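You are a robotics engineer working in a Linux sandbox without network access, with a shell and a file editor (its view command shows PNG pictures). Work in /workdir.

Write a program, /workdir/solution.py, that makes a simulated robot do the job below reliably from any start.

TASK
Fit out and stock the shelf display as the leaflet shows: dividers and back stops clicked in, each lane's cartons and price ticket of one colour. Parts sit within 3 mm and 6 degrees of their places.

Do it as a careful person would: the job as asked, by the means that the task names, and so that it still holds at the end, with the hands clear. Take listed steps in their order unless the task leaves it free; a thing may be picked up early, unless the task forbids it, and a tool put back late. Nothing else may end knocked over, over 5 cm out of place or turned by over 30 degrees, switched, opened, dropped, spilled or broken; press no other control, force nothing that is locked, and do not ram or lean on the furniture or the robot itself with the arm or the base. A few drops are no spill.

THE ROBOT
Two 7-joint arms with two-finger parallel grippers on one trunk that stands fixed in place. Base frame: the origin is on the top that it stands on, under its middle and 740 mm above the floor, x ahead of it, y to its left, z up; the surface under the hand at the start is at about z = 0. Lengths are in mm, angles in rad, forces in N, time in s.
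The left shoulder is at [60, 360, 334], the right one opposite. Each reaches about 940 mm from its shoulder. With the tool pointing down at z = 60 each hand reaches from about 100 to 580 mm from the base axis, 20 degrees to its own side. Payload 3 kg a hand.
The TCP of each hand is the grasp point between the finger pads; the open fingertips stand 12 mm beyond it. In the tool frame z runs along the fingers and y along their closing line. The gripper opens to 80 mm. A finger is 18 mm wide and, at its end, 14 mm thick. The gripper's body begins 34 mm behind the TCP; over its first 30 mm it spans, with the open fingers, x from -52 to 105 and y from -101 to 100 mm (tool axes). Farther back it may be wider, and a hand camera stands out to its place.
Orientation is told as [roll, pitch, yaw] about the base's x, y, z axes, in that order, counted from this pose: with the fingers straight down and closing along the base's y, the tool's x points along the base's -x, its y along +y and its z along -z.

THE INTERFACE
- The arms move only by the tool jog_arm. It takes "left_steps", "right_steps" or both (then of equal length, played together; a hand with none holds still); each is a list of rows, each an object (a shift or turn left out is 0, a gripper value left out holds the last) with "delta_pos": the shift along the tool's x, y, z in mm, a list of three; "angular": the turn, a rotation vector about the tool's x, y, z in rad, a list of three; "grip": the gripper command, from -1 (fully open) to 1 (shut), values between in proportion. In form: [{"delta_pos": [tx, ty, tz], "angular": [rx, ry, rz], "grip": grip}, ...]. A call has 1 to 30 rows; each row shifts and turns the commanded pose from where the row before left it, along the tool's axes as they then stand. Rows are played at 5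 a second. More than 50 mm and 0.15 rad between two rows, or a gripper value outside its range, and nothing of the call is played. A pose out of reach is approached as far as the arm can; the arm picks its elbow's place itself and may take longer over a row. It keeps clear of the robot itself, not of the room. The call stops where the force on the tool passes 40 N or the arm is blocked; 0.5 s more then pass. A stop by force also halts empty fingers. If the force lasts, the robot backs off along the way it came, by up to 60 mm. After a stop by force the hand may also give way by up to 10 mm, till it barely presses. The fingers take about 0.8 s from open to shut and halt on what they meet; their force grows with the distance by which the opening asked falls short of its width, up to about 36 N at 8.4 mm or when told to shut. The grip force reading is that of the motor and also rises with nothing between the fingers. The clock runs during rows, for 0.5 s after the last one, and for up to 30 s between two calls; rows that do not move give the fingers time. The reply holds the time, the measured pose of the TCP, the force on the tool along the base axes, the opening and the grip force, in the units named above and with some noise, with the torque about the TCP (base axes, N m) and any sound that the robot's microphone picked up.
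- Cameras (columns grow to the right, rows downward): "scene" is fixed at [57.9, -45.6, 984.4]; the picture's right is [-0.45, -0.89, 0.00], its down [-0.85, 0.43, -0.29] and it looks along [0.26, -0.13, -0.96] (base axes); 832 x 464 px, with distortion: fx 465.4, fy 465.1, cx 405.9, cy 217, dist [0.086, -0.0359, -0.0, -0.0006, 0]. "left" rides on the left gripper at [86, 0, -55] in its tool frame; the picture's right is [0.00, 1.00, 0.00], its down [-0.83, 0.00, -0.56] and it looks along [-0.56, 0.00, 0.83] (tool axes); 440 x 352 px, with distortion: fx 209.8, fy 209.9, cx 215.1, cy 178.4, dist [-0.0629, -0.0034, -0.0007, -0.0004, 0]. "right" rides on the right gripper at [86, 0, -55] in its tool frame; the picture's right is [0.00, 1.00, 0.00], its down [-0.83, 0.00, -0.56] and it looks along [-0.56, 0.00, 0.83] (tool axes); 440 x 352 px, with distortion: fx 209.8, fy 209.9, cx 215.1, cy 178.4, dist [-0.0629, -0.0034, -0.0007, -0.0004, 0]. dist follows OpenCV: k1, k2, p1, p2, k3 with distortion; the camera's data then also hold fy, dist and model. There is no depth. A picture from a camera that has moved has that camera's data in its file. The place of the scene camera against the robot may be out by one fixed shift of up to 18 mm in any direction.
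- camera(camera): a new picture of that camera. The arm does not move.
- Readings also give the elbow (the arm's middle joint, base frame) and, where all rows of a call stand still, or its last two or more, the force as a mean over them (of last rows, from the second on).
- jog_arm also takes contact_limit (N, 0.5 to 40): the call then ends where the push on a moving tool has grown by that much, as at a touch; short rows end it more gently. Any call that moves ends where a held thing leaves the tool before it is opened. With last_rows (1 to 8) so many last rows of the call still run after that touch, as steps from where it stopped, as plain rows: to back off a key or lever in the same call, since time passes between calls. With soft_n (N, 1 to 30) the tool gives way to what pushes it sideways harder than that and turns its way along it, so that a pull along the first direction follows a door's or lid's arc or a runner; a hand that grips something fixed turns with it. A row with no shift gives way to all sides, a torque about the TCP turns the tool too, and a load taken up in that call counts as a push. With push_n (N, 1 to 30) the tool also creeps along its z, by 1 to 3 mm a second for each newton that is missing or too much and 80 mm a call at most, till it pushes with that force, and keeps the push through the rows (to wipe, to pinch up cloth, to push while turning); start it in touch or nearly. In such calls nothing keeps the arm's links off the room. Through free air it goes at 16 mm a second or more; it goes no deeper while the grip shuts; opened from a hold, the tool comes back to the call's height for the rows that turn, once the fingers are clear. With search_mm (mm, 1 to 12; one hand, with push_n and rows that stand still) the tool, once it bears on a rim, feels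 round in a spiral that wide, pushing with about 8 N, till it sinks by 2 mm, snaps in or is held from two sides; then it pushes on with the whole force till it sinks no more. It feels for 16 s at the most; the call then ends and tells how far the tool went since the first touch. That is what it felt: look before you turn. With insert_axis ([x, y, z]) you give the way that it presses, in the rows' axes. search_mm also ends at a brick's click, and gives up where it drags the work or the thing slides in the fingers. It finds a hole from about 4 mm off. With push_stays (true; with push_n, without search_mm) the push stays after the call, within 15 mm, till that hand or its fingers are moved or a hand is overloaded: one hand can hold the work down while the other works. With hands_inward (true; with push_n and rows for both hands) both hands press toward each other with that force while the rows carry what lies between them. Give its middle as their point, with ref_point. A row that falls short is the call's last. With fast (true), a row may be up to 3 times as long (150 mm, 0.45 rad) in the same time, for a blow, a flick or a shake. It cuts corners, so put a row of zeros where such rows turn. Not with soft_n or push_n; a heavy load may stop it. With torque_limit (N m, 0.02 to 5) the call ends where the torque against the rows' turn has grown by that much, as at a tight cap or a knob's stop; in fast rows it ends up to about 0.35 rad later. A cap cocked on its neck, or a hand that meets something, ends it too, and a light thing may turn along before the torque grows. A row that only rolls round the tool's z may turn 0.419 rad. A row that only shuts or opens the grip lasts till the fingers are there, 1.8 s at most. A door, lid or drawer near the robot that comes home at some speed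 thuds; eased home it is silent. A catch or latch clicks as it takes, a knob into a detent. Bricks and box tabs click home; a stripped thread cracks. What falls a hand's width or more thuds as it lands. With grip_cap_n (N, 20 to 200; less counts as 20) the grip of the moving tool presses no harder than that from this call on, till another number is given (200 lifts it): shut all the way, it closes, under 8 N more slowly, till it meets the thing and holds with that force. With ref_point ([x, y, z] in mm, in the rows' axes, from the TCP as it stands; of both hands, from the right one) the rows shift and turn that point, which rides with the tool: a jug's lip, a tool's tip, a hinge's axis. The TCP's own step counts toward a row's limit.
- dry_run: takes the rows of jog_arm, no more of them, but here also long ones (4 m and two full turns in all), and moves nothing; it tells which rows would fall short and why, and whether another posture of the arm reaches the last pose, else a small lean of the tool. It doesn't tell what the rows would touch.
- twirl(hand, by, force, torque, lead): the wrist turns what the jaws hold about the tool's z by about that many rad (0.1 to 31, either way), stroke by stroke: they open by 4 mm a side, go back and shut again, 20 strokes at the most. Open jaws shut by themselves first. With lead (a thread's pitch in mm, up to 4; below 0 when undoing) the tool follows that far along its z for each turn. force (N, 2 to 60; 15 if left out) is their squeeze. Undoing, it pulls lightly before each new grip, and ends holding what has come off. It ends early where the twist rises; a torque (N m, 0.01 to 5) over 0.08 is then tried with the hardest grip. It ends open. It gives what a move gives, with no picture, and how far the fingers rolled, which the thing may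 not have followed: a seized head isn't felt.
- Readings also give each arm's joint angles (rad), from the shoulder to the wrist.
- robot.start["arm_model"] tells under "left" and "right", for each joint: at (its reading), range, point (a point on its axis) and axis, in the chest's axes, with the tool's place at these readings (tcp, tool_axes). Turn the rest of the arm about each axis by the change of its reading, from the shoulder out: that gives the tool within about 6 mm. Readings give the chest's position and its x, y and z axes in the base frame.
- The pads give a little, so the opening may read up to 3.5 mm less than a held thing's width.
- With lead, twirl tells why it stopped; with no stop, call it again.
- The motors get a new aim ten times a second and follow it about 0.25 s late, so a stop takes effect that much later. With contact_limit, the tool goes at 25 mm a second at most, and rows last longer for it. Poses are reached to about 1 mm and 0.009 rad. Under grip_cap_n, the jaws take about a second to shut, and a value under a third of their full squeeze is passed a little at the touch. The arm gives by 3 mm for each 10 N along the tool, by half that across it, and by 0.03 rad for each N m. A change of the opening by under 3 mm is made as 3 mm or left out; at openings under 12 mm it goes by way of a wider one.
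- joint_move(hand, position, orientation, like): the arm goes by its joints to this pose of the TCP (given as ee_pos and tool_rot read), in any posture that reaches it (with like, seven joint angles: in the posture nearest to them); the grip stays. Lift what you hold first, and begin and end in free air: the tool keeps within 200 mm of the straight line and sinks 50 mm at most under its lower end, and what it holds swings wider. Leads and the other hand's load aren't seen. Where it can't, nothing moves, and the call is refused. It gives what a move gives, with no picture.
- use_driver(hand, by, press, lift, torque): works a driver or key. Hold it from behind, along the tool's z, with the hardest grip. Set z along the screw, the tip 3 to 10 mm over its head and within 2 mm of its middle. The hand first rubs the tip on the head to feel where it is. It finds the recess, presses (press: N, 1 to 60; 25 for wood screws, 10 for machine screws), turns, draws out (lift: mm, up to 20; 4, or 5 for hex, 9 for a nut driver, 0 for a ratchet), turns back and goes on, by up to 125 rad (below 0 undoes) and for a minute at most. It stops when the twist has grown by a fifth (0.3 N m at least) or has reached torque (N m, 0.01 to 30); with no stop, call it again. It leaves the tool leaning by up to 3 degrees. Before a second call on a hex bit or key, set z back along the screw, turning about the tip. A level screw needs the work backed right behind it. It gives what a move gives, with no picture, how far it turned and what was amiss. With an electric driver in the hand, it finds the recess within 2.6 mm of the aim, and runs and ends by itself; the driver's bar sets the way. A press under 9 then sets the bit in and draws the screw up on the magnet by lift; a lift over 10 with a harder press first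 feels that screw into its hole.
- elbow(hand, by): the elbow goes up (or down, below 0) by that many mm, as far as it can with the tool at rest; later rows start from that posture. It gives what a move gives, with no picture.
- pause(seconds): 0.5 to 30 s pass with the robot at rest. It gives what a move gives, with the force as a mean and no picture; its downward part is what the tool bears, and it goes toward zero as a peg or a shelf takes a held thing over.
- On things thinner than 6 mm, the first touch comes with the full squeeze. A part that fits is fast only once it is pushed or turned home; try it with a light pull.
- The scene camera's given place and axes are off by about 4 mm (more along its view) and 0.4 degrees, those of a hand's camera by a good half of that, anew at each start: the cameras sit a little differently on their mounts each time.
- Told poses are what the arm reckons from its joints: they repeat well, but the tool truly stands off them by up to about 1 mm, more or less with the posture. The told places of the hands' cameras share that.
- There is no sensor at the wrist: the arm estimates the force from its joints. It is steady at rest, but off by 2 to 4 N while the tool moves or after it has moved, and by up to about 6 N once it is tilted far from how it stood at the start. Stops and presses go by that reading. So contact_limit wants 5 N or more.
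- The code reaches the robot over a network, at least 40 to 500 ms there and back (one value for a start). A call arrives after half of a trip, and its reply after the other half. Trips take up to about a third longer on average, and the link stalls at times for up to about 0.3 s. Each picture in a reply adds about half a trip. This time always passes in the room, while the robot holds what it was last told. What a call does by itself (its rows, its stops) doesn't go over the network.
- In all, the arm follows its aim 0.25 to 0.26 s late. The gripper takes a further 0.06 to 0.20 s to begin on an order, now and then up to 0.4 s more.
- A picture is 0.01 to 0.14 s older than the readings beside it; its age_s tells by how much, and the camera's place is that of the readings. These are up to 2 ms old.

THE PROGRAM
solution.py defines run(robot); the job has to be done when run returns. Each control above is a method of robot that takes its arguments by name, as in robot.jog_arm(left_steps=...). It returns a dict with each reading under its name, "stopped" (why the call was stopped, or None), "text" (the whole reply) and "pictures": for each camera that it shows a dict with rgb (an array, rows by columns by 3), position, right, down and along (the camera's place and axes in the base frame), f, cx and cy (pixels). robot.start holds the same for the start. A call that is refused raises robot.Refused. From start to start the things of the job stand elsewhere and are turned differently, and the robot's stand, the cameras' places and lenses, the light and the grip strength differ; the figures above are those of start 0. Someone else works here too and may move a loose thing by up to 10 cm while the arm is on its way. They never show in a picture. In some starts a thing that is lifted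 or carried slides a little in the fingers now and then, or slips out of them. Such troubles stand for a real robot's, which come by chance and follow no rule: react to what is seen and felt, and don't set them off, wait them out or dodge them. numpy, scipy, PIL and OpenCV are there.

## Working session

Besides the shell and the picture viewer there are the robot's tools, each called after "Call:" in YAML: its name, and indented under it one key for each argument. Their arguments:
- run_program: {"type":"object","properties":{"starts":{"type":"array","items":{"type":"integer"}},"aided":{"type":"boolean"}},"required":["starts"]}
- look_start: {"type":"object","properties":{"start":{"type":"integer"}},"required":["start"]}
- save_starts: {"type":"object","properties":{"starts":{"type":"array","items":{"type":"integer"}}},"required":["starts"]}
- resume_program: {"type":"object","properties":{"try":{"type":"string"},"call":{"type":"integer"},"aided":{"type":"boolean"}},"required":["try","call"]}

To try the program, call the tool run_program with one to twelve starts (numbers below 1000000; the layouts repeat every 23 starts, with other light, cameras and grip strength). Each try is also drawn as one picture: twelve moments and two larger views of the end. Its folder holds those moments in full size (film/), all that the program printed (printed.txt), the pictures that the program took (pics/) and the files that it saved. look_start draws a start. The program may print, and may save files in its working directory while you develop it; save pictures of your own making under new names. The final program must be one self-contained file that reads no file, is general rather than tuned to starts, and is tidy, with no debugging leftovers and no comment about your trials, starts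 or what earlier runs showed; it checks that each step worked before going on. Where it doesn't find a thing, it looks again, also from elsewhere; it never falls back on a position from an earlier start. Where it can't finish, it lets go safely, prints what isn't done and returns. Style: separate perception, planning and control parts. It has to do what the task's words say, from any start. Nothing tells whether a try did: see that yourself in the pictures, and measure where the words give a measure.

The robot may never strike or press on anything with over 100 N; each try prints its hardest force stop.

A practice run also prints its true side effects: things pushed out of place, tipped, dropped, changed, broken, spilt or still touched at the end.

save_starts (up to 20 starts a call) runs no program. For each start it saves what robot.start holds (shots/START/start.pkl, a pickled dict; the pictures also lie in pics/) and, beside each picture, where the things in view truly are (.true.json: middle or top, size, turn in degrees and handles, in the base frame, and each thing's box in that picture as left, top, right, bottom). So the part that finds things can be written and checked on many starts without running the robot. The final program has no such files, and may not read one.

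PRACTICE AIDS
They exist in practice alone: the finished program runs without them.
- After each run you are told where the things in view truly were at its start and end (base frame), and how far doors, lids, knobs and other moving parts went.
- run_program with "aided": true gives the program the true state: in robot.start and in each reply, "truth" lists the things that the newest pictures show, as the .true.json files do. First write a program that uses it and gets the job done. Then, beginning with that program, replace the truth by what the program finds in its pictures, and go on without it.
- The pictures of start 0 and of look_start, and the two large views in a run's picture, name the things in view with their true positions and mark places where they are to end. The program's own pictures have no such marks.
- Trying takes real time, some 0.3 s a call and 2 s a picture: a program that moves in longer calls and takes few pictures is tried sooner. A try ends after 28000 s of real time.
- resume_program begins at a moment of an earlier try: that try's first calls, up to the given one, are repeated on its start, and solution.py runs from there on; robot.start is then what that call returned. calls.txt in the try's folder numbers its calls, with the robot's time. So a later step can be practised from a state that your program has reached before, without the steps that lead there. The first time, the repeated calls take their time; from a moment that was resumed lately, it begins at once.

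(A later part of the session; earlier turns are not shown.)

```bash
cd /workdir; cat src/g_tasks.py; cat /tmp/h.py /tmp/h2.py; cat dev/trace.py
```

```text
# =============================================================================
# PLANNING: what to do next
# =============================================================================

LONGEST_DRAG, WIDEST_TURN = 42.0, 0.35  # the base stays well within 5 cm and 30 degrees of how it stood
WORTH_A_DRAG = 15.0
DRAG_RADIUS = 106.0  # the mean lever of the base's friction on the bench


def next_carry(place, seats):
    """The next carry toward filling the seats: for the first seat that can be served, with the handiest part."""
    for seat in seats:
        best = None
        for part in place.candidates(seat):
            best = route(place, part, seat, best.cost if best else np.inf) or best
        if best:
            return best
    for seat in seats:
        for part in place.candidates(seat):
            carry = clearing_carry(place, part, seat)
            if carry:
                return carry
    return None


def way_to_leave(place, hold):
    """A station and an access for a part as it is now held: its target if possible, else anywhere safe."""
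    part, target, grasp = hold.part, hold.target, hold.true_grasp()

    def planned():
        where = target.where if target.on_base is None else place.base @ target.on_base
        return [Station(place, part, where @ like, 0.0, target.seat, target.rim) for like in part.kind.likenesses
                if hold.tries < 4 and is_vacant(place, part, where)]

    def laid_down():
        poses = [pose(turn=rot_z(yaw) @ TOOL_DOWN) @ hold.pose for yaw in np.arange(8) * np.pi / 4]
        return [Station(place, part, shifted(where, (*spot, -part.kind.boxes.at(where).corners()[..., 2].min())))
                for spot in bench_spots(place, part, 3) for where in poses]

    def trial(station):
        _, (access,) = yield from accesses(station.cost, [(station, hold.hand, grasp, False)])
        yield station, access

    for stations in (planned, lambda: resting_stations(place, part) if hold.tries < 7 else [], laid_down):
        found = cheapest(map(trial, stations()))
        if found:
            return found
    return None


def clearing_carry(place, part, seat):
    """A carry that takes a loose part out of the way between another part and its seat."""
    points = [part.middle(), apply(place.base @ seat.pose, part.kind.middle)]

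    def distance(other):
        return min(np.linalg.norm(other.middle() - point) for point in points)

    near = sorted((other for other in place.parts if other is not part and not other.seat
                   and other.kind in (CARTON, STOP) and distance(other) < 190), key=distance)
    if near and route(place.without(near), part, seat):
        culprits = (other for other in near if route(place.without([other]), part, seat))
        for other in itertools.chain(culprits, near):
            spots = bench_stations(place, other, other.kind.rest_of(other.pose), 4, points)
            carry = best_carry(place, Station(place, other, other.pose), spots)
            if carry:
                return carry
    return None


def early_carry(place, seats, later_seats):
    """A carry that rescues a part for later seats, if filling these seats would leave no room to take it."""
    later = place.filled(seats)
    for seat in later_seats:
        for part in later.candidates(seat):
            bare = later.without([other for other in later.parts if other.kind is CARTON and not other.seat
                                  and other is not part])
            near = BASE_BULK.at(place.base).distance(part.middle()).min() < 150
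            if part.kind is seats[0].kind or not near or best_access(Station(bare, part, part.pose), True, 7.0):
                continue
            for rests in waypoints(later, part, seat_stations(bare, part, seat)):
                rests = [Station(place, part, rest.where, rest.cost, rim=rest.rim) for rest in rests
                         if is_vacant(place, part, rest.where) and rest.on_base is None]
                carry = best_carry(place, Station(place, part, part.pose), rests)
                if carry:
                    return carry
    return None


def crampedness(base):
    """By how many mm the seats of a base at this pose stand too near to an arm's foot for an easy reach."""
    points = apply(base, [seat.pose[:3, 3] for seat in SEATS])
    distance = np.min([np.linalg.norm((points - SHOULDER[hand])[:, :2], axis=1) for hand in HANDS], 0)
    return np.linalg.norm(np.maximum([205 + 25 * (seat.pose[1, 3] < -30) for seat in SEATS] - distance, 0))


def dragged(base, point, shift, steps=10):
    """The poses that the base slides through when one of its points is drawn along a straight line."""
    poses = [base]
    for _ in range(steps):
        lever = poses[-1][:3, :3] @ point * (1, 1, 0)
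        turn = np.cross(lever, shift / steps) / (DRAG_RADIUS ** 2 + lever @ lever)
        poses.append(moved(poses[-1], np.concatenate([shift / steps, turn]), apply(poses[-1], point)))
    return poses


def base_drag(place):
    """A grasp on the base, and the poses through which to slide it clear of an arm's foot; None if that won't help."""
    if crampedness(place.base) < WORTH_A_DRAG:
        return None
    around = place.room()[1:] + place.without(place.on_base(), base=True).things()
    room = min(BASE_BOXES[:1].at(place.base).gap(around), 6.0) - 0.5
    options = []
    for (kind, spot), heading, length in itertools.product(HANDLES, np.arange(24) * np.pi / 12, range(20, 81, 10)):
        poses = dragged(place.base, spot[:3, 3], length * rot_z(heading) @ X)
        distance, angle = apart(place.base_home, poses[-1])
        if distance < LONGEST_DRAG and angle < WIDEST_TURN:
            options.append((crampedness(poses[-1]) + 0.1 * length + 20 * angle, kind, spot, poses))
    for cost, kind, spot, poses in sorted(options, key=lambda option: option[0]):
        if cost > crampedness(place.base) - WORTH_A_DRAG:
            break
        if min(BASE_BOXES[:1].at(where).gap(around) for where in poses[2::2]) > room:
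            handle, after = Part(kind, kind.colours[0], place.base @ spot), copy.copy(place)
            after.parts = [copy.copy(part) for part in place.parts]
            after.move_base(poses[-1])
            carry = best_carry(place, Station(place, handle, handle.pose), [Station(after, handle, after.base @ spot)], 6.0)
            if carry:
                return carry, poses
    return None
exec(open('/workdir/dev/load.py').read())
TN={'divider':'divider','back stop':'stop','fence':'fence','carton':'carton','ticket':'ticket','header':'header'}
C=pickle.load(open(sys.argv[1],'rb')); Rs={}; rows=[]
_fit=fit; LAST=[]
def fit(*a,**k):
    r=_fit(*a,**k); LAST.append(r); return r
for run,kn,col,held,w,calls in C:
    R=Rs.setdefault(run,None) or Run(run); Rs[run]=R
    p=Part(KINDS[kn],col,np.eye(4))
    for c in calls:
        v=R.view(c); LAST.clear(); Watch(None).locate_held(p,held,v)
        still=LAST[0]; slid=max(LAST[1:],key=lambda f:f.match)
        T=[t for t in v.truth or [] if TN[kn] in t['name']]; m=apply(v.tool@held,p.kind.middle)
        t=min(T,key=lambda t:np.linalg.norm(t['centre']-m)) if T else None
        e=(v.tool[:3,:3].T@(t['centre']-m)).round(1) if t and np.linalg.norm(t['centre']-m)<20 else None
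        rows.append((run[1],c,kn,w,still.match,slid.match,still.seen,D(inverse(v.tool)@still.pose@inverse(held)),D(inverse(v.tool)@slid.pose@inverse(held)),e,t and t['tilt']))
pickle.dump(rows,open(sys.argv[1]+'.out','wb'))
import pickle,numpy as np
np.set_printoptions(precision=1,suppress=True)
rows=sum((pickle.load(open(f'/tmp/held_{x}.pkl.out','rb')) for x in 'ab'),[])
for key in sorted({(r[2],r[3]) for r in rows}):
    S=[r for r in rows if (r[2],r[3])==key]
    print(key,len(S),'still',np.percentile([r[4] for r in S],[0,10,50]).round(2).tolist(),'lead',np.percentile([r[5]-r[4] for r in S],[50,90,100]).round(2).tolist(),'sd',np.std([r[7] for r in S],0).round(2).tolist())
for r in rows:
    if r[5]-r[4]>0.08 or (r[9] is not None and np.abs(r[9]).max()>2.5): print(*r[:4],'%.2f %.2f n%d'%r[4:7],r[8][[0,2,4]],'true',r[9],r[10])


# ---- development tracing (not part of the final program) ----
import pickle as _pk
def _P(T): return np.array([*T[:3,3],np.degrees(yaw_of(T)),np.degrees(np.arccos(min(T[2,2],1)))]).round(1)
def _D(T): return np.array([*T[:3,3],*np.degrees(rotvec_of(T[:3,:3]))]).round(1)
_LOG=open('trace.txt','w'); _J=[None]; _STATES={}
def note(*a):
    r=_J[0].rig.robot if _J[0] else None
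    print(f"{r.n:4d} {r.last['t']:6.1f}" if r else '',*a,file=_LOG,flush=True)
_KINDS={k.name:k for k in (DIVIDER,STOP,FENCE,CARTON,TICKET,HEADER)}
_TN={'divider':'divider','back stop':'stop','fence':'fence','carton':'carton','ticket':'ticket','header':'header'}
def _truth(part,where,reach=150):
    T=[t for t in (_J[0].rig.robot.truth or []) if _TN.get(part.kind.name,'base') in t['name']]
    m=apply(where,part.kind.middle)
    if not T: return ''
    t=min(T,key=lambda t:np.linalg.norm(np.array(t['centre'])-m)); d=np.array(t['centre'])-m
    if np.linalg.norm(d)>reach: return ''
    dy=(t['yaw']-np.degrees(yaw_of(where))+90)%180-90
    return f"| true {d.round(1)} dyaw {dy:.0f} tilt {t.get('tilt')}/{np.degrees(np.arccos(min(where[2,2],1))):.0f}"
def _wrap(cls,name,after=None,before=None):
    f=getattr(cls,name)
    def g(self,*a,**k):
        m=before(self,*a,**k) if before else None
        r=f(self,*a,**k)
        if after: after(self,m,r,*a,**k)
        return r
    setattr(cls,name,g)
def _acc(a): return f"{a.hand} c{a.cost:.1f} w{a.grasp.width:.0f} o{a.opening:.1f} tip{apply(a.grasp.tool,(0,0,12)).round(0)} lean{np.degrees(np.arccos(min(1,-a.tools[-1][2,2]))):.0f} n{len(a.tools)} h{a.height:.0f} q{a.joints[0].round(1)}"
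def _state():
    j=_J[0]; d=dict(j.place.__dict__)
    for key in('parts','lost'): d[key]=[(p.kind.name,p.colour,p.pose,SEATS.index(p.seat) if p.seat else None) for p in d[key]]
    _STATES[j.rig.robot.n]=dict(place=d,mount=j.rig.mount); _pk.dump(_STATES,open('states.pkl','wb'))
def _carry(self,c,*a):
    _state(); TAG[0]=c.source.part.name
    note(f"CARRY {c.source.part.name} {_P(c.source.where)} -> {_P(c.target.where)} {'seat' if c.target.seat else 'rest'} {'HANDOVER' if c.handover else ''} cost {c.cost:.1f}\n      take {_acc(c.take)}\n      leave {_acc(c.leave)}")
_wrap(Handler,'carry',before=_carry); _wrap(Handler,'drag',before=_carry)
_wrap(Job,'__init__',after=lambda s,m,r,*a:_J.__setitem__(0,s))
_wrap(Job,'look_again',before=lambda s,p:(_state(),note('LOOK AGAIN',p.round(),[q.name for q in s.place.lost])))
_wrap(Job,'survey',after=lambda s,m,r:note('SURVEYED',s.place.lanes,len(s.place.parts),_P(s.place.base)))
_wrap(Watch,'locate',before=lambda s,p,*a,**k:p.pose,after=lambda s,m,r,p,v,doubt,*a,**k:(doubt!=4.0 or r.is_gone()) and note(f"  locate{doubt:.0f}{'F' if k.get('free') else ''} {p.name} {_P(m)[:2]} {_D(inverse(m)@r.pose)} m{r.match:.2f} n{r.seen} t{r.tint:.1f} v{len(v)}",_truth(p,r.pose)))
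_wrap(Watch,'locate_base',before=lambda s,*a:s.place.base,after=lambda s,m,r,*a:note('  base',None if r is None else _D(inverse(m)@r),_LAST[0]))
_wrap(Watch,'locate_held',after=lambda s,m,r,p,h,v:note('  held',_D(r@inverse(h)),_LAST[1:],_truth(p,v.tool@r)))
_wrap(Watch,'locate_offered',after=lambda s,m,r,p,w,*a:note('  offered',_D(inverse(w)@r),_LAST[0],_truth(p,r)))
_wrap(Watch,'update',before=lambda s,*a:{p:(p.pose,p.seat,p in s.place.lost) for p in s.place.parts+s.place.lost},after=lambda s,m,r,*a:[note('  CHANGED',p.name,_P(p.pose),'lost' if p in s.place.lost else 'unseated' if o[1] and not p.seat else '',_truth(p,p.pose)) for p,o in m.items() if (p in s.place.lost)!=o[2] or p.seat is not o[1] or differ(p.kind,p.pose,o[0],3,.1)])
_wrap(Watch,'surprises',after=lambda s,m,r,*a:r and note('  SURPRISE',np.round(r).tolist()))
_wrap(Handler,'leave',before=lambda s,st,a:s.arms.hold.tries and note('  RELEAVE',_P(st.where),_acc(a)))
_wrap(Setback,'__init__',after=lambda s,m,r,*a:(note('SETBACK',a[0]),_SB.append(a[0])))
_fit=fit; _LAST=['','']
def fit(*a,**k):
    r=_fit(*a,**k); _LAST[:]=[f'm{r.match:.2f} n{r.seen}',*_LAST[1:][-3:],round(float(r.match),2)]; return r
_GOAL=[None]
_wrap(Handler,'_insert',before=lambda s,t,st:_GOAL.__setitem__(0,(t[-1],st)),after=lambda s,m,r,*a:_GOAL.__setitem__(0,None))
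def _jog(s,m,r,h,*a,**k):
    st=(s.reply['stopped'] or '').replace('stopped in ','').replace('the force on the tool changed by as much as was asked; the commanded pose now lies on the row\'s line, as far along as the tool got','touch')
    extra=[x for x in s.reply['text'].split('chest axes')[-1].split('\n')[1:] if x.startswith('heard')]
    if _GOAL[0]:
        g,station=_GOAL[0]; e=station.where[:3,:3].T@(s.tool(h)[:3,3]-g[:3,3])
        if e[2]<station.rim+3 or st: note('   ins',e.round(1),s.force(h),{x:y for x,y in k.items() if x in('push_n','search_mm')} or '',st,extra or '')
    elif st or extra: note('   jog',s.tool(h)[:3,3],s.force(h),st,extra or '')
_wrap(Rig,'jog',after=_jog)
_wrap(Rig,'set_fingers',after=lambda s,m,r,h,o,**k:(o==0 or s.reply['stopped']) and note('  shut',s.opening(h),s.reply[h+'_gripper_force'],s.force(h),s.reply['stopped'] or ''))
_print=print
def print(*a,**k):
    if 'file' in k: return _print(*a,**k)
    if str(a[0]).startswith('Not done'): _LEFT.append(a[0])
    if not isinstance(a[0],Setback): note('PRINT',*a)
_LEFT=[]; _SB=[]
class _Cap(Exception): pass
def _att(s,*a):
    if len(_SB)>_CAP[0]: raise _Cap()
_CAP=[14]
_wrap(Job,'attempt',before=_att)
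def restore(job,state):
    d=dict(state['place'])
    for key in('parts','lost'): d[key]=[Part(_KINDS[k],c,T,None if s is None else SEATS[s]) for k,c,T,s in d[key]]
    job.place.__dict__.update(d); job.rig.mount=state['mount']
```

```bash
cd /workdir; cat dev/load.py; sed -n 95,212p src/a_geometry.py
```

```text
import glob,pickle,sys,time,json
_src=''.join(open(f).read() for f in sorted(glob.glob('/workdir/src/*.py')))
open('/tmp/_all.py','w').write(_src)
exec(compile(_src,'/tmp/_all.py','exec'))
np.set_printoptions(precision=2,suppress=True,linewidth=170)
def rundir(run): return glob.glob(f'/workdir/runs/{run:03d}_*')[0] if isinstance(run,int) else f'/workdir/runs/{run[0]:03d}_start{run[1]}'
def log(run): return pickle.load(open(rundir(run)+'/log.pkl','rb'))
def startof(run): return int(rundir(run).split('start')[-1].split('_')[0])
def shots(run):
    S=pickle.load(open(rundir(run)+'/shots.pkl','rb'))
    for s in S:
        if s['rgb'].ndim<3: s['rgb']=cv2.imdecode(s['rgb'],1)
    return S
def start(s): return pickle.load(open(f'/workdir/shots/{s}/start.pkl','rb'))
def toolof(rd,h): return pose(rd[h+'_ee_pos'],Rotation.from_euler('xyz',rd[h+'_tool_rot']).as_matrix()@TOOL_DOWN)
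class _R: pass
def rigof(st):
    r=_R(); r.start=st; return Rig(r)
def viewsof(run,calib=True,S=None,ncal=10):
    S=shots(run) if S is None else S
    if isinstance(run,int) and run<10: g=rigof(start(startof(run)))
    else: g=rigof({**S[0]['read'],'pictures':{'left':S[0],'right':S[1]}})
    V=[]
    for s in S:
        if s['cam']=='scene': continue
        g.reply=s['read']; v=g.view(s['cam'],s); v.truth=s['truth']; v.tag=s.get('tag'); v.call=s.get('call'); V.append(v)
    if calib:
        for h in HANDS:
            W=[v for v in V[:ncal] if v.hand==h and v.opening>60]
            if W: g.mount[h]=rough_mount(W[0],g.told_mount[h])
        g.mount=calibrate([v for v in V[:ncal] if v.opening>60],g.mount,[])
        for v in V: v.mount_at(g.mount[v.hand])
    return g,V
def save(ims,cols,name='/tmp/v.png'):
    ims=list(ims)
    H=max(i.shape[0] for i in ims);W=max(i.shape[1] for i in ims)
    ims=[np.pad(i,((0,H-i.shape[0]),(0,W-i.shape[1]),(0,0))) for i in ims]
    while len(ims)%cols: ims.append(np.zeros_like(ims[0]))
    cv2.imwrite(name,np.vstack([np.hstack(ims[i:i+cols]) for i in range(0,len(ims),cols)])[:,:,::-1])
def draw(v,trs=(),sc=3,crop=None,gain=1.3,text=None):
    im=cv2.resize((np.clip(v.rgb/255*gain,0,1)**.8*255).astype(np.uint8),None,fx=sc,fy=sc,interpolation=cv2.INTER_CUBIC)
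    for t in trs:
        for p,m in zip(t.pixel,t.matched()):
            cv2.circle(im,tuple(np.round(((p+.5)*sc-.5)*16).astype(int)),16 if sc>1.5 else 8,(0,255,0) if m>.4 else (255,0,0),-1,cv2.LINE_AA,4)
    if crop: im=im[int(max(crop[2],0)*sc):int(crop[3]*sc),int(max(crop[0],0)*sc):int(crop[1]*sc)]
    im=np.ascontiguousarray(im[::-1,::-1])
    if text is not None: cv2.putText(im,str(text),(4,16),0,.5,(255,255,0),1,cv2.LINE_AA)
    return im
def P(T): return None if T is None else np.array([*T[:3,3],np.degrees(yaw_of(T)),np.degrees(np.arccos(min(T[2,2],1)))]).round(1)
def D(T): return np.array([*T[:3,3],*np.degrees(rotvec_of(T[:3,:3]))]).round(2)
def layout(n):
    d=pickle.load(open(f'/workdir/dev/lay/{n}.pkl','rb')); W=Workplace(); K={k.name:k for k in (DIVIDER,STOP,FENCE,CARTON,TICKET,HEADER)}
    W.__dict__.update(d); W.base_home=W.base; W.parts=[Part(K[k],c,T) for k,c,T in d['parts']]; return W
KINDS={k.name:k for k in (DIVIDER,STOP,FENCE,CARTON,TICKET,HEADER)}
def states(run): return pickle.load(open(rundir(run)+'/states.pkl','rb'))
def placeof(state):
    W=Workplace(); d=dict(state['place'])
    for key in('parts','lost'): d[key]=[Part(KINDS[k],c,T,None if s is None else SEATS[s]) for k,c,T,s in d[key]]
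    W.__dict__.update(d); return W
class Run:
    """lazy views of a traced run, by call number"""
    def __init__(s,run):
        s.S=pickle.load(open(rundir(run)+'/shots.pkl','rb')); s.st=states(run); s.by={x['call']:x for x in s.S[2:]}
        a=[dict(x,rgb=cv2.imdecode(x['rgb'],1)) for x in s.S[:2]]
        s.rig=rigof({**a[0]['read'],'pictures':{'left':a[0],'right':a[1]}}); s.rig.mount=s.st[min(s.st)]['mount']; s.first=a
        s.trace=open(rundir(run)+'/trace.txt').read().split('\n')
    def view(s,call):
        x=s.by[call]; s.rig.reply=x['read']; v=s.rig.view(x['cam'],dict(x,rgb=cv2.imdecode(x['rgb'],1))); v.truth=x['truth']; v.call=call; return v
    def calls(s,a,b): return [c for c in s.by if a<=c<=b]
    def place(s,call): return placeof(s.st[max(k for k in s.st if k<=call)])
def truepose(t,kind): return pose(np.array(t['centre'])-kind.middle,rot_z(np.radians(t['yaw'])))
def overlay(v,part,where,others=Boxes(),**k):
    return draw(v,[Traces(v,part.edges.at(where),others+part.kind.boxes.at(where),3)],**k)
    vector = np.asarray(vector, float)
    return vector / np.maximum(np.linalg.norm(vector, axis=-1, keepdims=True), 1e-12)


def apart(a, b):
    """Distance and angle between two poses."""
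    return np.linalg.norm(a[:3, 3] - b[:3, 3]), np.linalg.norm(rotvec_of(a[:3, :3].T @ b[:3, :3]))


def between(a, b, share):
    turn = a[:3, :3] @ rot_of(share * rotvec_of(a[:3, :3].T @ b[:3, :3]))
    return pose(a[:3, 3] + share * (b[:3, 3] - a[:3, 3]), turn)


def spaced(poses, step):
    """The poses along a chain of straight lines, at most `step` mm and 0.1 rad apart."""
    chain = [poses[0]]
    for goal in poses[1:]:
        distance, angle = apart(chain[-1], goal)
        count = max(1, int(np.ceil(max(distance / step, angle / 0.1))))
        chain += [between(chain[-1], goal, (k + 1) / count) for k in range(count)]
    return chain


def grid_of(*values):
    """All combinations of the values, one to a row."""
    return np.stack(np.meshgrid(*values, indexing="ij"), -1).reshape(-1, len(values))


CORNER_SIGNS = np.array(list(itertools.product((-1.0, 1.0), repeat=3)))


class Boxes:
    """A set of oriented boxes."""

    def __init__(self, middle=(), half=(), axes=None):
        self.middle = np.array(middle, float).reshape(-1, 3)
        self.half = np.array(half, float).reshape(-1, 3)
        self.axes = np.tile(np.eye(3), (len(self.middle), 1, 1)) if axes is None else np.array(axes, float)

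    @staticmethod
    def spanning(*spans):
        """Boxes along the axes, each given as (x0, x1, y0, y1, z0, z1)."""
        spans = np.array(spans, float).reshape(-1, 3, 2)
        return Boxes(spans.mean(2), np.abs(spans[:, :, 1] - spans[:, :, 0]) / 2)

    @staticmethod
    def joined(sets):
        sets = [Boxes()] + list(sets)
        return Boxes(*(np.concatenate([getattr(s, key) for s in sets]) for key in ("middle", "half", "axes")))

    def __len__(self):
        return len(self.middle)

    def __add__(self, other):
        return Boxes.joined([self, other])

    def __getitem__(self, which):
        return Boxes(self.middle[which], self.half[which], self.axes[which].reshape(-1, 3, 3))

    def at(self, where):
        return Boxes(apply(where, self.middle), self.half, where[:3, :3] @ self.axes)

    def grown(self, by):
        return Boxes(self.middle, self.half + by, self.axes)

    def corners(self):
        return (self.middle[:, None] + np.einsum("kij,kcj->kci", self.axes, self.half[:, None] * CORNER_SIGNS))

    def skin(self, step):
        """Points spread over the boxes' faces, and for each its outward normal times the area that it stands for."""
        points, areas = [], []
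        for middle, half, axes in zip(self.middle, self.half, self.axes):
            counts = np.ceil(2 * half / step)
            ticks = [((np.arange(n) + 0.5) * 2 / n - 1) * h for n, h in zip(counts, half)]
            for k, side in itertools.product(range(3), (-1, 1)):
                face = grid_of(*ticks[:k], [side * half[k]], *ticks[k + 1:])
                points.append(middle + face @ axes.T)
                areas.append(np.tile(side * axes[:, k] * 4 * half.prod() / half[k] / len(face), (len(face), 1)))
        return np.vstack(points), np.vstack(areas)

    def distance(self, points):
        """Signed distance of each point from each box: shape (..., boxes)."""
        points = np.asarray(points, np.float32)
        flat, offsets = points.reshape(-1, 3), np.einsum("ki,kij->jk", self.middle, self.axes).astype(np.float32)
        x, y, z = (np.abs(flat @ self.axes[:, :, k].T.astype(np.float32) - offsets[k]) - self.half[:, k].astype(np.float32)
                   for k in range(3))
        outside = np.sqrt(np.maximum(x, 0) ** 2 + np.maximum(y, 0) ** 2 + np.maximum(z, 0) ** 2)
        return (outside + np.minimum(np.maximum(np.maximum(x, y), z), 0)).reshape(points.shape[:-1] + (len(self),))

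    def gap(self, other):
        """Least gap between two sets along their separating axes; below 0 where they overlap."""
        if not len(self) or not len(other):
            return np.inf
        reach = other.distance(self.middle) - np.linalg.norm(self.half, axis=1)[:, None]
        i, j = np.nonzero(reach < 30.0)
        if not len(i):
            return reach.min()
        a, b = self.axes[i].transpose(0, 2, 1), other.axes[j].transpose(0, 2, 1)
        axes = np.concatenate([a, b, np.cross(a[:, :, None], b[:, None]).reshape(-1, 9, 3)], 1)
        length = np.linalg.norm(axes, axis=-1)
        axes = axes / np.maximum(length, 1e-6)[..., None]
        gaps = np.abs(axes @ (self.middle[i] - other.middle[j])[..., None])[..., 0]
        gaps -= (np.abs(axes @ self.axes[i]) * self.half[i][:, None]).sum(-1)
        gaps -= (np.abs(axes @ other.axes[j]) * other.half[j][:, None]).sum(-1)
        return min(np.where(length > 1e-3, gaps, -np.inf).max(1).min(), 30.0)

    def blocks(self, eye, points, slack=0.5):
        """Which of the points are hidden from the eye by a box."""
        if not len(self) or not len(points):
            return np.zeros(len(points), bool)
        start = np.einsum("ki,kij->kj", eye - self.middle, self.axes)
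        ray = np.einsum("ni,kij->nkj", points - eye, self.axes)
        ray = np.where(np.abs(ray) < 1e-9, 1e-9, ray)
        half = np.maximum(self.half - slack, 0.05)
        t0, t1 = (-half - start) / ray, (half - start) / ray
        enter, leave = np.minimum(t0, t1).max(-1), np.maximum(t0, t1).min(-1)
        return ((enter < leave) & (enter < 1) & (leave > 0)).any(1)
```

```bash
cd /workdir; cat src/e_finding.py
```

```text
# =============================================================================
# PERCEPTION: finding the bench, the kit and the cameras' true places
# =============================================================================

MAP_STEP = 4.0
MAP_POINTS = np.stack(np.meshgrid(np.arange(-120, 900, MAP_STEP), np.arange(-1300, 640, MAP_STEP), [0.0],
                                  indexing="ij"), -1)[:, :, 0]


def from_above(views, colour, z=0.0):
    """For each view a map of the colour on a level plane; NaN where the view does not show it."""
    points = MAP_POINTS + z * Z
    return np.array([np.where(view.shows(points), view.share_at(colour, points), np.nan) for view in views])


def bench_ends(views):
    """How far the bench's wood is seen to reach ahead and to the right."""
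    wood = (np.nan_to_num(from_above(views, "wood")).max(0) > 0.6).astype(np.uint8)
    wood = cv2.morphologyEx(wood, cv2.MORPH_OPEN, np.ones((7, 7), np.uint8))
    _, labels, stats, _ = cv2.connectedComponentsWithStats(wood)
    wood = np.isin(labels, 1 + np.nonzero(stats[1:, cv2.CC_STAT_AREA] > 1500)[0])
    if not wood.any():
        return 0.0, 0.0
    return MAP_POINTS[wood.sum(1) > 25, 0, 0].max(initial=0.0), MAP_POINTS[0, wood.sum(0) > 25, 1].min(initial=0.0)


def rough_mount(view, told):
    """A hand camera's place on its tool, from where a picture shows the finger pads."""
    view.camera, view.depth[:] = view.tool @ told, np.inf
    traces = Traces(view, pad_edges(view.opening).at(view.tool), reach=20)
    trials = grid_of(np.arange(-6.5, 6.6, 0.5), np.arange(-6.5, 6.6, 0.5), np.arange(-9, 11.1, 1.0))
    slope = -traces.sensitivity(view.eye)[:, :3] @ view.camera[:3, :3]
    return told @ pose(trials[traces.merit(trials @ slope.T).argmax()])


def calibrate(views, mounts, marks, others=Boxes(), pads=4.0):
    """The cameras' mounts that make all views agree on the finger pads and on marks given as (edges, pose)."""
    doubt = np.concatenate([[2.5, 2.5, 3.5, 0.005, 0.005, 0.005]] * 2 + [[3, 3, 0.03]] * len(marks))
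    change = np.zeros(len(doubt))

    def mount(hand):
        own = change[6 * HANDS.index(hand):][:6]
        return mounts[hand] @ pose(own[:3], rot_of(own[3:]))

    for spread in (3, 2.5, 2, 1.5, 1.2, 1):
        square, pull = np.diag(1 / doubt ** 2), -change / doubt ** 2
        for view in views:
            view.camera, depth = view.tool @ mount(view.hand), view.depth
            view.depth = np.full_like(depth, np.inf)
            found = [(Traces(view, pad_edges(view.opening).at(view.tool), reach=5), None)]
            view.depth = depth
            for k, (edges, where) in enumerate(marks):
                placed = edges.at(moved(where, change[12 + 3 * k:][:3] @ FLAT_MOVES))
                found.append((Traces(view, placed, others, reach=5), k))
            for traces, k in found:
                slope, first = np.zeros((len(traces), len(doubt))), 6 * HANDS.index(view.hand)
                slope[:, first:first + 6] = -traces.sensitivity(view.eye) @ np.kron(np.eye(2), view.camera[:3, :3])
                offset, strength = traces.nearest(spread)
                weight = robust_weights(offset, strength, spread)
                if k is None:
                    weight *= pads / sum(other.hand == view.hand for other in views)
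                else:
                    slope[:, 12 + 3 * k:15 + 3 * k] = traces.sensitivity(marks[k][1][:3, 3]) @ FLAT_MOVES.T
                    weight *= 40 / (weight.sum() + 80)
                square, pull = square + slope.T @ (slope * weight[:, None]), pull + slope.T @ (weight * offset)
        change += np.linalg.solve(square, pull)
    return {hand: mount(hand) for hand in HANDS}


def best_places(views, inside, around, yaws, z, count=1):
    """The best poses of a flat grey shape; it and the wood round it are given as boxes."""
    maps = from_above(views, "grey", z)
    vote = (np.nansum(2 * maps - 1, 0) / np.maximum(np.isfinite(maps).sum(0), 1)).astype(np.float32)
    cells = np.arange(-60, 61) * MAP_STEP
    cells = grid_of(cells, cells, [0.0]).reshape(len(cells), len(cells), 3)
    scores = []
    for yaw in yaws:
        shape, whole = (boxes.at(flat_pose(0, 0, yaw)).distance(cells).min(-1) <= 0 for boxes in (inside, around))
        rim = whole & ~shape
        scores.append(cv2.filter2D(vote, -1, shape / shape.sum() - rim / rim.sum(), borderType=cv2.BORDER_CONSTANT))
    scores, found = np.array(scores), []
    for _ in range(count):
        k, i, j = np.unravel_index(scores.argmax(), scores.shape)
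        found.append(flat_pose(*MAP_POINTS[i, j, :2], yaws[k]))
        scores[:, max(i - 25, 0):i + 25, max(j - 25, 0):j + 25] = -9
    return found


def find_base(views):
    plate = BASE_BOXES[:1]
    rough = best_places(views, plate, plate.grown(14), np.arange(36) * np.pi / 36, PLATE, 2)
    views = sorted(views, key=lambda view: -view.shows(apply(rough[0], BASE_EDGES.point)).sum())[:5]
    fits = [fit(BASE_EDGES[::4], BASE_BOXES, guess @ turn, views, (8, 8, 0.06))
            for guess in rough for turn in (np.eye(4), HALF_TURN)]
    best = max(fits, key=lambda found: found.match)
    return best.pose if best.match > 0.25 else None


def find_leaflet(views):
    """The leaflet's pose, and the lanes' colours from left to right as its view from above shows them."""
    rough = best_places(views, Boxes.spanning((-210, 210, 0, 24, -1, 1)), Boxes.spanning((-240, 240, -20, 24, -1, 1)),
                        np.linspace(-0.4, 0.4, 21) - np.pi / 2, 0.0, 3)
    left, right, low, high = LEAFLET_PLAN
    lanes = np.array([grid_of(np.linspace(-5, 5, 4) + (left + right) / 2 + 0.35 * PITCH * lane,
                              low + np.linspace(0.25, 0.55, 6) * (high - low), [0.0]) for lane in (-1, 0, 1)])
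    for guess in rough:
        where = fit(LEAFLET_EDGES, Boxes(), guess, views, (14, 14, 0.04)).pose
        points = apply(where @ LEAFLET_SHEET, lanes)
        seen = np.array([view.shows(points) for view in views])
        shares = {colour: (np.array([view.share_at(colour, points) for view in views]) * seen).sum((0, 2))
                  / np.maximum(seen.sum((0, 2)), 1) for colour in LANE_COLOURS}
        for order in itertools.permutations(LANE_COLOURS):
            if min(shares[colour][lane] for lane, colour in enumerate(order)) > 0.25:
                return where, order
    return None, None


def silhouette(view, boxes):
    """The boxes' shape in the picture, with a margin, and the pixel at which it begins."""
    corners = boxes.corners()
    pixels = np.clip(view.pixels(corners).reshape(-1, 2), -150, 600)
    origin = np.floor(pixels.min(0)).astype(int) - 3
    shape = np.zeros(np.ceil(pixels.max(0) - origin + 4).astype(int)[::-1], np.float32)
    for outline in corners:
        view.paint(shape, outline, 1.0, origin)
    return shape, origin


def rough_poses(view, kind, colour, rests, floor_at):
    """Rough poses at which the kind's silhouette fits the picture's patches of a colour."""
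    vote, found, pad = view.votes(colour), [], 400
    _, _, stats, centres = cv2.connectedComponentsWithStats((vote > 0.2).astype(np.uint8))
    vote = np.pad(vote, pad)
    for (_, _, width, height, area), centre in zip(stats[1:], centres[1:]):
        trials, reach = [], min(int(max(width, height) / 2) + 2, 90)
        for rest in rests if area > 40 else ():
            middle = apply(rest, kind.middle)[2]
            floor = floor_at(view.at_height(centre, middle))
            if floor is None:
                continue
            x, y, _ = view.at_height(centre, floor + middle)
            for yaw in np.arange(0, 2 * np.pi / len(kind.likenesses), min(0.262, 8 / kind.size[:2].max())):
                shape, origin = silhouette(view, kind.boxes.at(flat_pose(x, y, yaw, floor) @ rest))
                if area < 0.3 * shape.sum():
                    continue
                rim = 0.7 * (cv2.dilate(shape, np.ones((7, 7), np.uint8)) - shape)
                (left, top), (right, bottom) = origin + pad - reach, origin + pad + reach + shape.shape[::-1]
                score = cv2.matchTemplate(vote[top:bottom, left:right], shape - rim, cv2.TM_CCORR)
                _, best, _, shift = cv2.minMaxLoc(score / (shape.sum() + rim.sum()))
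                spot = view.at_height(centre + shift - reach, floor + middle)
                trials.append((best, flat_pose(*spot[:2], yaw, floor) @ rest))
        found += distinct([trial for trial in trials if trial[0] > 0.4], kind, 12, 0.5)[:3]
    return found


def distinct(rated, kind, distance, angle):
    """The best of the rated poses, leaving out those near a better one."""
    kept = []
    for score, where in sorted(rated, key=lambda entry: -entry[0]):
        if all(np.any(np.array(misplacement(kind, where, other)) > (distance, angle)) for _, other in kept):
            kept.append((score, where))
    return kept


def misplacement(kind, a, b):
    """Distance between the middles of two poses of a part, and the least angle between them."""
    cosine = max((np.trace(a[:3, :3].T @ (b @ like)[:3, :3]) - 1) / 2 for like in kind.likenesses)
    return np.linalg.norm(apply(a, kind.middle) - apply(b, kind.middle)), np.arccos(np.clip(cosine, -1, 1))


def agreement(views, kind, colour, where, others):
    """How well the pictures' colours bear out a part at a pose: from -1 to 1."""
    points, areas = apply(where, kind.skin[0]), kind.skin[1] @ where[:3, :3].T
    total = weight = 0.0
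    for view in views:
        rays = view.eye - points
        sizes = (areas * rays).sum(1) / np.linalg.norm(rays, axis=1) ** 3
        seen = sizes > 0
        seen[seen] = view.shows(points[seen], others + kind.boxes.at(where))
        if seen.any():
            votes = sampled(view.votes(colour), view.pixels(points[seen]))
            total, weight = total + votes @ sizes[seen], weight + np.maximum(np.abs(votes), 0.4) @ sizes[seen]
    return total / max(weight, 1e-3)


def find_loose(views, kind, colour, rests, floor_at, others):
    """Scores and poses of the parts of one kind and colour that the pictures show, the surest first."""
    rough = [entry for view in views for entry in rough_poses(view, kind, colour, rests, floor_at)]
    rated = []
    for _, guess in distinct(rough, kind, 9, 0.3)[:24]:
        if agreement(views, kind, colour, guess, others) > 0.2:
            found = fit(kind.edges[colour], kind.boxes, guess, views, (8, 8, 8 / kind.size[:2].max()), others=others)
            rated.append((found.match * agreement(views, kind, colour, found.pose, others), found.pose))
    kept = []
    for score, where in sorted(rated, key=lambda entry: -entry[0]):
        if kind.boxes.at(where).gap(Boxes.joined(kind.boxes.at(other) for _, other in kept)) > -2:
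            kept.append((score, where))
    return kept


def holder_model(holder):
    edges = Edges.joined(kind.edges[kind.colours[0]].at(where) for kind, where in holder.poses() if kind is not TICKET)
    return edges, Boxes.joined([holder.boxes()] + [kind.boxes.at(where) for kind, where in holder.poses()
                                                   if kind is not FENCE])


def find_holder(holder, guesses, views):
    fits = [fit(*holder_model(holder), guess, views, (6, 6, 0.06)) for guess in guesses]
    best = max(fits, key=lambda found: found.match, default=None)
    return best.pose if best and best.match > 0.3 else None


def ticket_colours(views, poses, others):
    """The colours of the tickets at these poses; there is one of each."""
    face = grid_of(np.linspace(-22, 22, 12), [-1.5, 1.5], np.linspace(12, 30, 7))
    shares = []
    for where in poses:
        points = apply(where, face)
        seen = [view.shows(points, others + TICKET.boxes.at(where)) for view in views]
        shares.append({colour: sum((view.share_at(colour, points) * some).sum() for view, some in zip(views, seen))
                       for colour in LANE_COLOURS})
    return max(itertools.permutations(LANE_COLOURS),
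               key=lambda order: sum(np.sqrt(share[colour]) for share, colour in zip(shares, order)))
```

```bash
cd /workdir; cat > /tmp/m.py <<'E'
exec(open('/workdir/dev/load.py').read())
C=sum((pickle.load(open(f'/tmp/held_{x}.pkl','rb')) for x in 'ab'),[]); Rs={}
V=[]
for run,kn,col,held,w,calls in C:
    if kn=='ticket' or (kn=='fence' and w>40):
        R=Rs.setdefault(run,None) or Run(run); Rs[run]=R
        for c in calls[:1]: V.append((kn,col,held,R.view(c),run[1],c))
print(len(V))
# mean offset (px, outward +) of each edge group at the unslid pose
for kn in ('ticket','fence'):
  rows=[]
  for k,col,held,v,s,c in V:
    if k!=kn: continue
    K=KINDS[kn]; E=K.edges[col]; where=v.tool@held
    t=Traces(v,E.at(where),K.boxes.at(where),5); o,st=t.nearest(2.5); e=E[t.index]
    near=np.sign(apply(inverse(where),v.eye)[1]); H=K.size[2]
    long=np.abs(e.along[:,0])>.9
    g={'topfar':long&(e.point[:,2]>H-1)&(e.point[:,1]*near<0),'topnear':long&(e.point[:,2]>H-1)&(e.point[:,1]*near>0),'bot':long&(e.point[:,2]<1),'L':(e.point[:,0]<-20)&~long,'R':(e.point[:,0]>20)&~long}
    lean=np.degrees(np.arcsin(np.clip((v.tool[:3,0]@-Z),-1,1)))
    rows.append((round(lean),s,c,{n:(round(float(np.average(o[m],weights=st[m]+1e-3)),1),round(float(st[m].mean()),1)) for n,m in g.items() if m.sum()>2}))
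  for r in sorted(rows,key=lambda r:r[0]): print(kn,*r)
E
OMP_NUM_THREADS=1 python3 /tmp/m.py | tr -d "'" 
```

```text
40
ticket -50 1 722 {topfar: (0.8, 1.0), topnear: (-0.7, 0.9)}
ticket -50 5 823 {topfar: (0.6, 0.9), topnear: (0.3, 0.9), bot: (-1.0, 0.9), L: (-0.8, 1.0), R: (-1.3, 0.9)}
ticket -40 0 859 {topfar: (0.6, 0.8), topnear: (0.6, 0.9), bot: (-0.3, 0.2), L: (-0.3, 0.7), R: (-0.9, 0.6)}
ticket -40 0 888 {topfar: (-0.1, 0.9), topnear: (0.9, 0.9), bot: (-0.1, 0.8), L: (-0.5, 0.9), R: (-0.7, 0.8)}
ticket -40 5 792 {topfar: (-0.3, 0.8), topnear: (1.6, 0.9), bot: (0.0, 0.7), L: (-0.1, 0.9), R: (-0.9, 0.8)}
ticket -30 7 839 {topfar: (0.7, 0.8), topnear: (2.1, 0.9), bot: (-0.6, 1.0), L: (-0.5, 1.0), R: (-0.9, 0.9)}
ticket -28 9 779 {topfar: (-1.3, 1.0), topnear: (0.1, 0.5), bot: (-0.1, 0.5), L: (-0.4, 0.9), R: (0.1, 0.9)}
ticket -26 2 777 {topfar: (0.0, 0.8), topnear: (1.5, 1.0), R: (-0.9, 1.0)}
ticket -14 4 700 {topfar: (-0.4, 1.0), topnear: (-0.5, 0.4), bot: (-1.0, 0.9), L: (0.1, 0.9), R: (-1.0, 0.8)}
ticket -8 4 607 {topfar: (-0.0, 0.9), topnear: (-1.2, 0.4), bot: (-1.2, 0.8), L: (-1.0, 0.9), R: (-0.3, 0.9)}
ticket -8 7 917 {topfar: (-0.7, 1.0), topnear: (-3.3, 0.5), bot: (-0.8, 1.0), L: (-0.1, 0.9), R: (-0.2, 0.9)}
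ticket -4 1 750 {topfar: (0.8, 1.0), topnear: (2.0, 0.8), bot: (-1.6, 1.0), L: (0.2, 1.0), R: (-1.0, 1.0)}
ticket -4 2 881 {topfar: (0.7, 1.0), topnear: (2.9, 0.8), bot: (-1.6, 1.0), L: (-1.0, 1.0), R: (-0.4, 1.0)}
ticket 4 2 851 {topfar: (-0.4, 1.0), topnear: (-2.8, 0.5), bot: (-0.6, 1.0), L: (-1.0, 1.0), R: (0.2, 0.9)}
ticket 14 1 639 {topfar: (-1.4, 0.9), topnear: (-0.8, 0.5), bot: (-0.7, 0.8), L: (-0.9, 0.9), R: (0.1, 0.9)}
ticket 14 7 679 {topfar: (-1.1, 1.0), topnear: (-0.8, 0.5), bot: (-0.8, 1.0), L: (-1.3, 1.0), R: (0.3, 1.0)}
ticket 22 0 922 {topfar: (-0.2, 1.0), topnear: (-0.9, 0.5), bot: (-0.1, 0.8), L: (-0.4, 0.9), R: (0.2, 0.9)}
ticket 22 2 820 {topfar: (0.0, 1.0), topnear: (-1.0, 0.5), bot: (-1.0, 1.0), L: (0.8, 0.9), R: (0.7, 0.9)}
ticket 22 3 793 {topfar: (-0.3, 1.0), topnear: (-0.8, 0.5), bot: (0.0, 0.9), L: (-0.4, 0.8), R: (0.9, 0.9)}
ticket 22 7 879 {topfar: (-1.6, 1.0), topnear: (0.3, 0.5), bot: (0.4, 1.0), L: (-0.8, 1.0), R: (0.0, 1.0)}
ticket 30 1 785 {topnear: (0.8, 0.5), bot: (-0.3, 0.9), L: (-1.0, 0.9), R: (0.1, 0.9)}
ticket 30 3 734 {topnear: (-0.1, 0.5), bot: (-0.2, 0.9), L: (-0.7, 0.9), R: (0.2, 1.0)}
ticket 30 3 764 {topfar: (-0.2, 1.0), topnear: (-0.3, 0.5), bot: (-0.5, 1.0), L: (-0.9, 0.8), R: (0.5, 0.9)}
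ticket 30 4 668 {topnear: (0.2, 1.0), bot: (-0.7, 1.0), L: (-0.6, 1.0), R: (0.3, 1.0)}
fence -30 1 394 {topfar: (0.0, 1.0), topnear: (-0.9, 0.8), bot: (-0.6, 0.6), L: (-0.8, 0.8), R: (-1.3, 0.8)}
fence -30 3 925 {topfar: (-1.3, 1.0), topnear: (0.4, 1.0), bot: (0.4, 0.9), L: (-1.2, 0.9), R: (-0.1, 0.9)}
fence -15 2 378 {topfar: (-2.5, 0.9), topnear: (-0.2, 0.8), bot: (-1.4, 0.6), L: (-0.5, 0.8), R: (-1.6, 0.6)}
fence -15 4 274 {topfar: (-2.7, 0.9), topnear: (0.5, 0.9), bot: (-0.9, 0.6), L: (-0.3, 0.7), R: (-1.7, 0.8)}
fence -15 7 333 {topfar: (-0.5, 0.8), topnear: (0.5, 0.8), bot: (-0.5, 0.6), L: (-0.6, 0.8), R: (-2.1, 0.7)}
fence -8 0 580 {topfar: (-0.6, 0.7), topnear: (-0.7, 0.7), bot: (-0.4, 0.7), L: (-0.3, 0.8), R: (-1.5, 0.7)}
fence -8 1 348 {topfar: (0.3, 0.8), topnear: (-0.4, 0.9), bot: (-1.1, 0.5), L: (-0.7, 0.8), R: (-1.4, 0.8)}
fence -8 7 517 {topfar: (-1.8, 0.8), topnear: (-0.8, 0.9), bot: (0.6, 0.0), L: (-1.1, 0.9), R: (0.3, 0.7)}
fence 8 3 303 {topfar: (0.2, 0.8), topnear: (-0.8, 0.9), bot: (-0.5, 0.9), L: (-1.2, 0.8), R: (-0.0, 0.8)}
fence 8 5 449 {topfar: (-0.3, 1.0), topnear: (0.6, 0.8), bot: (-0.2, 0.6), L: (-1.4, 0.8), R: (0.6, 0.5)}
fence 8 7 412 {topfar: (-1.6, 0.5), topnear: (0.2, 0.7), bot: (0.0, 0.6), L: (-1.0, 0.9), R: (-0.1, 0.7)}
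fence 15 1 305 {topfar: (-2.5, 0.9), topnear: (2.5, 0.9), bot: (-0.2, 0.7), L: (-1.3, 0.9), R: (0.1, 0.9)}
fence 15 3 361 {topfar: (0.5, 0.5), topnear: (-0.1, 0.9), bot: (-1.0, 0.6), L: (-1.0, 0.8), R: (0.0, 0.5)}
fence 15 5 362 {topfar: (0.9, 0.1), topnear: (2.6, 0.1), bot: (-0.2, 0.1), L: (-1.1, 0.7), R: (-0.1, 0.4)}
fence 30 1 876 {topfar: (0.5, 0.6), topnear: (0.6, 0.7), bot: (0.3, 0.9), L: (-2.0, 0.6), R: (1.5, 0.8)}
fence 30 5 410 {topfar: (0.8, 0.4), topnear: (-0.0, 0.9), bot: (-1.1, 1.0), L: (-0.8, 1.0), R: (0.1, 0.9)}
```

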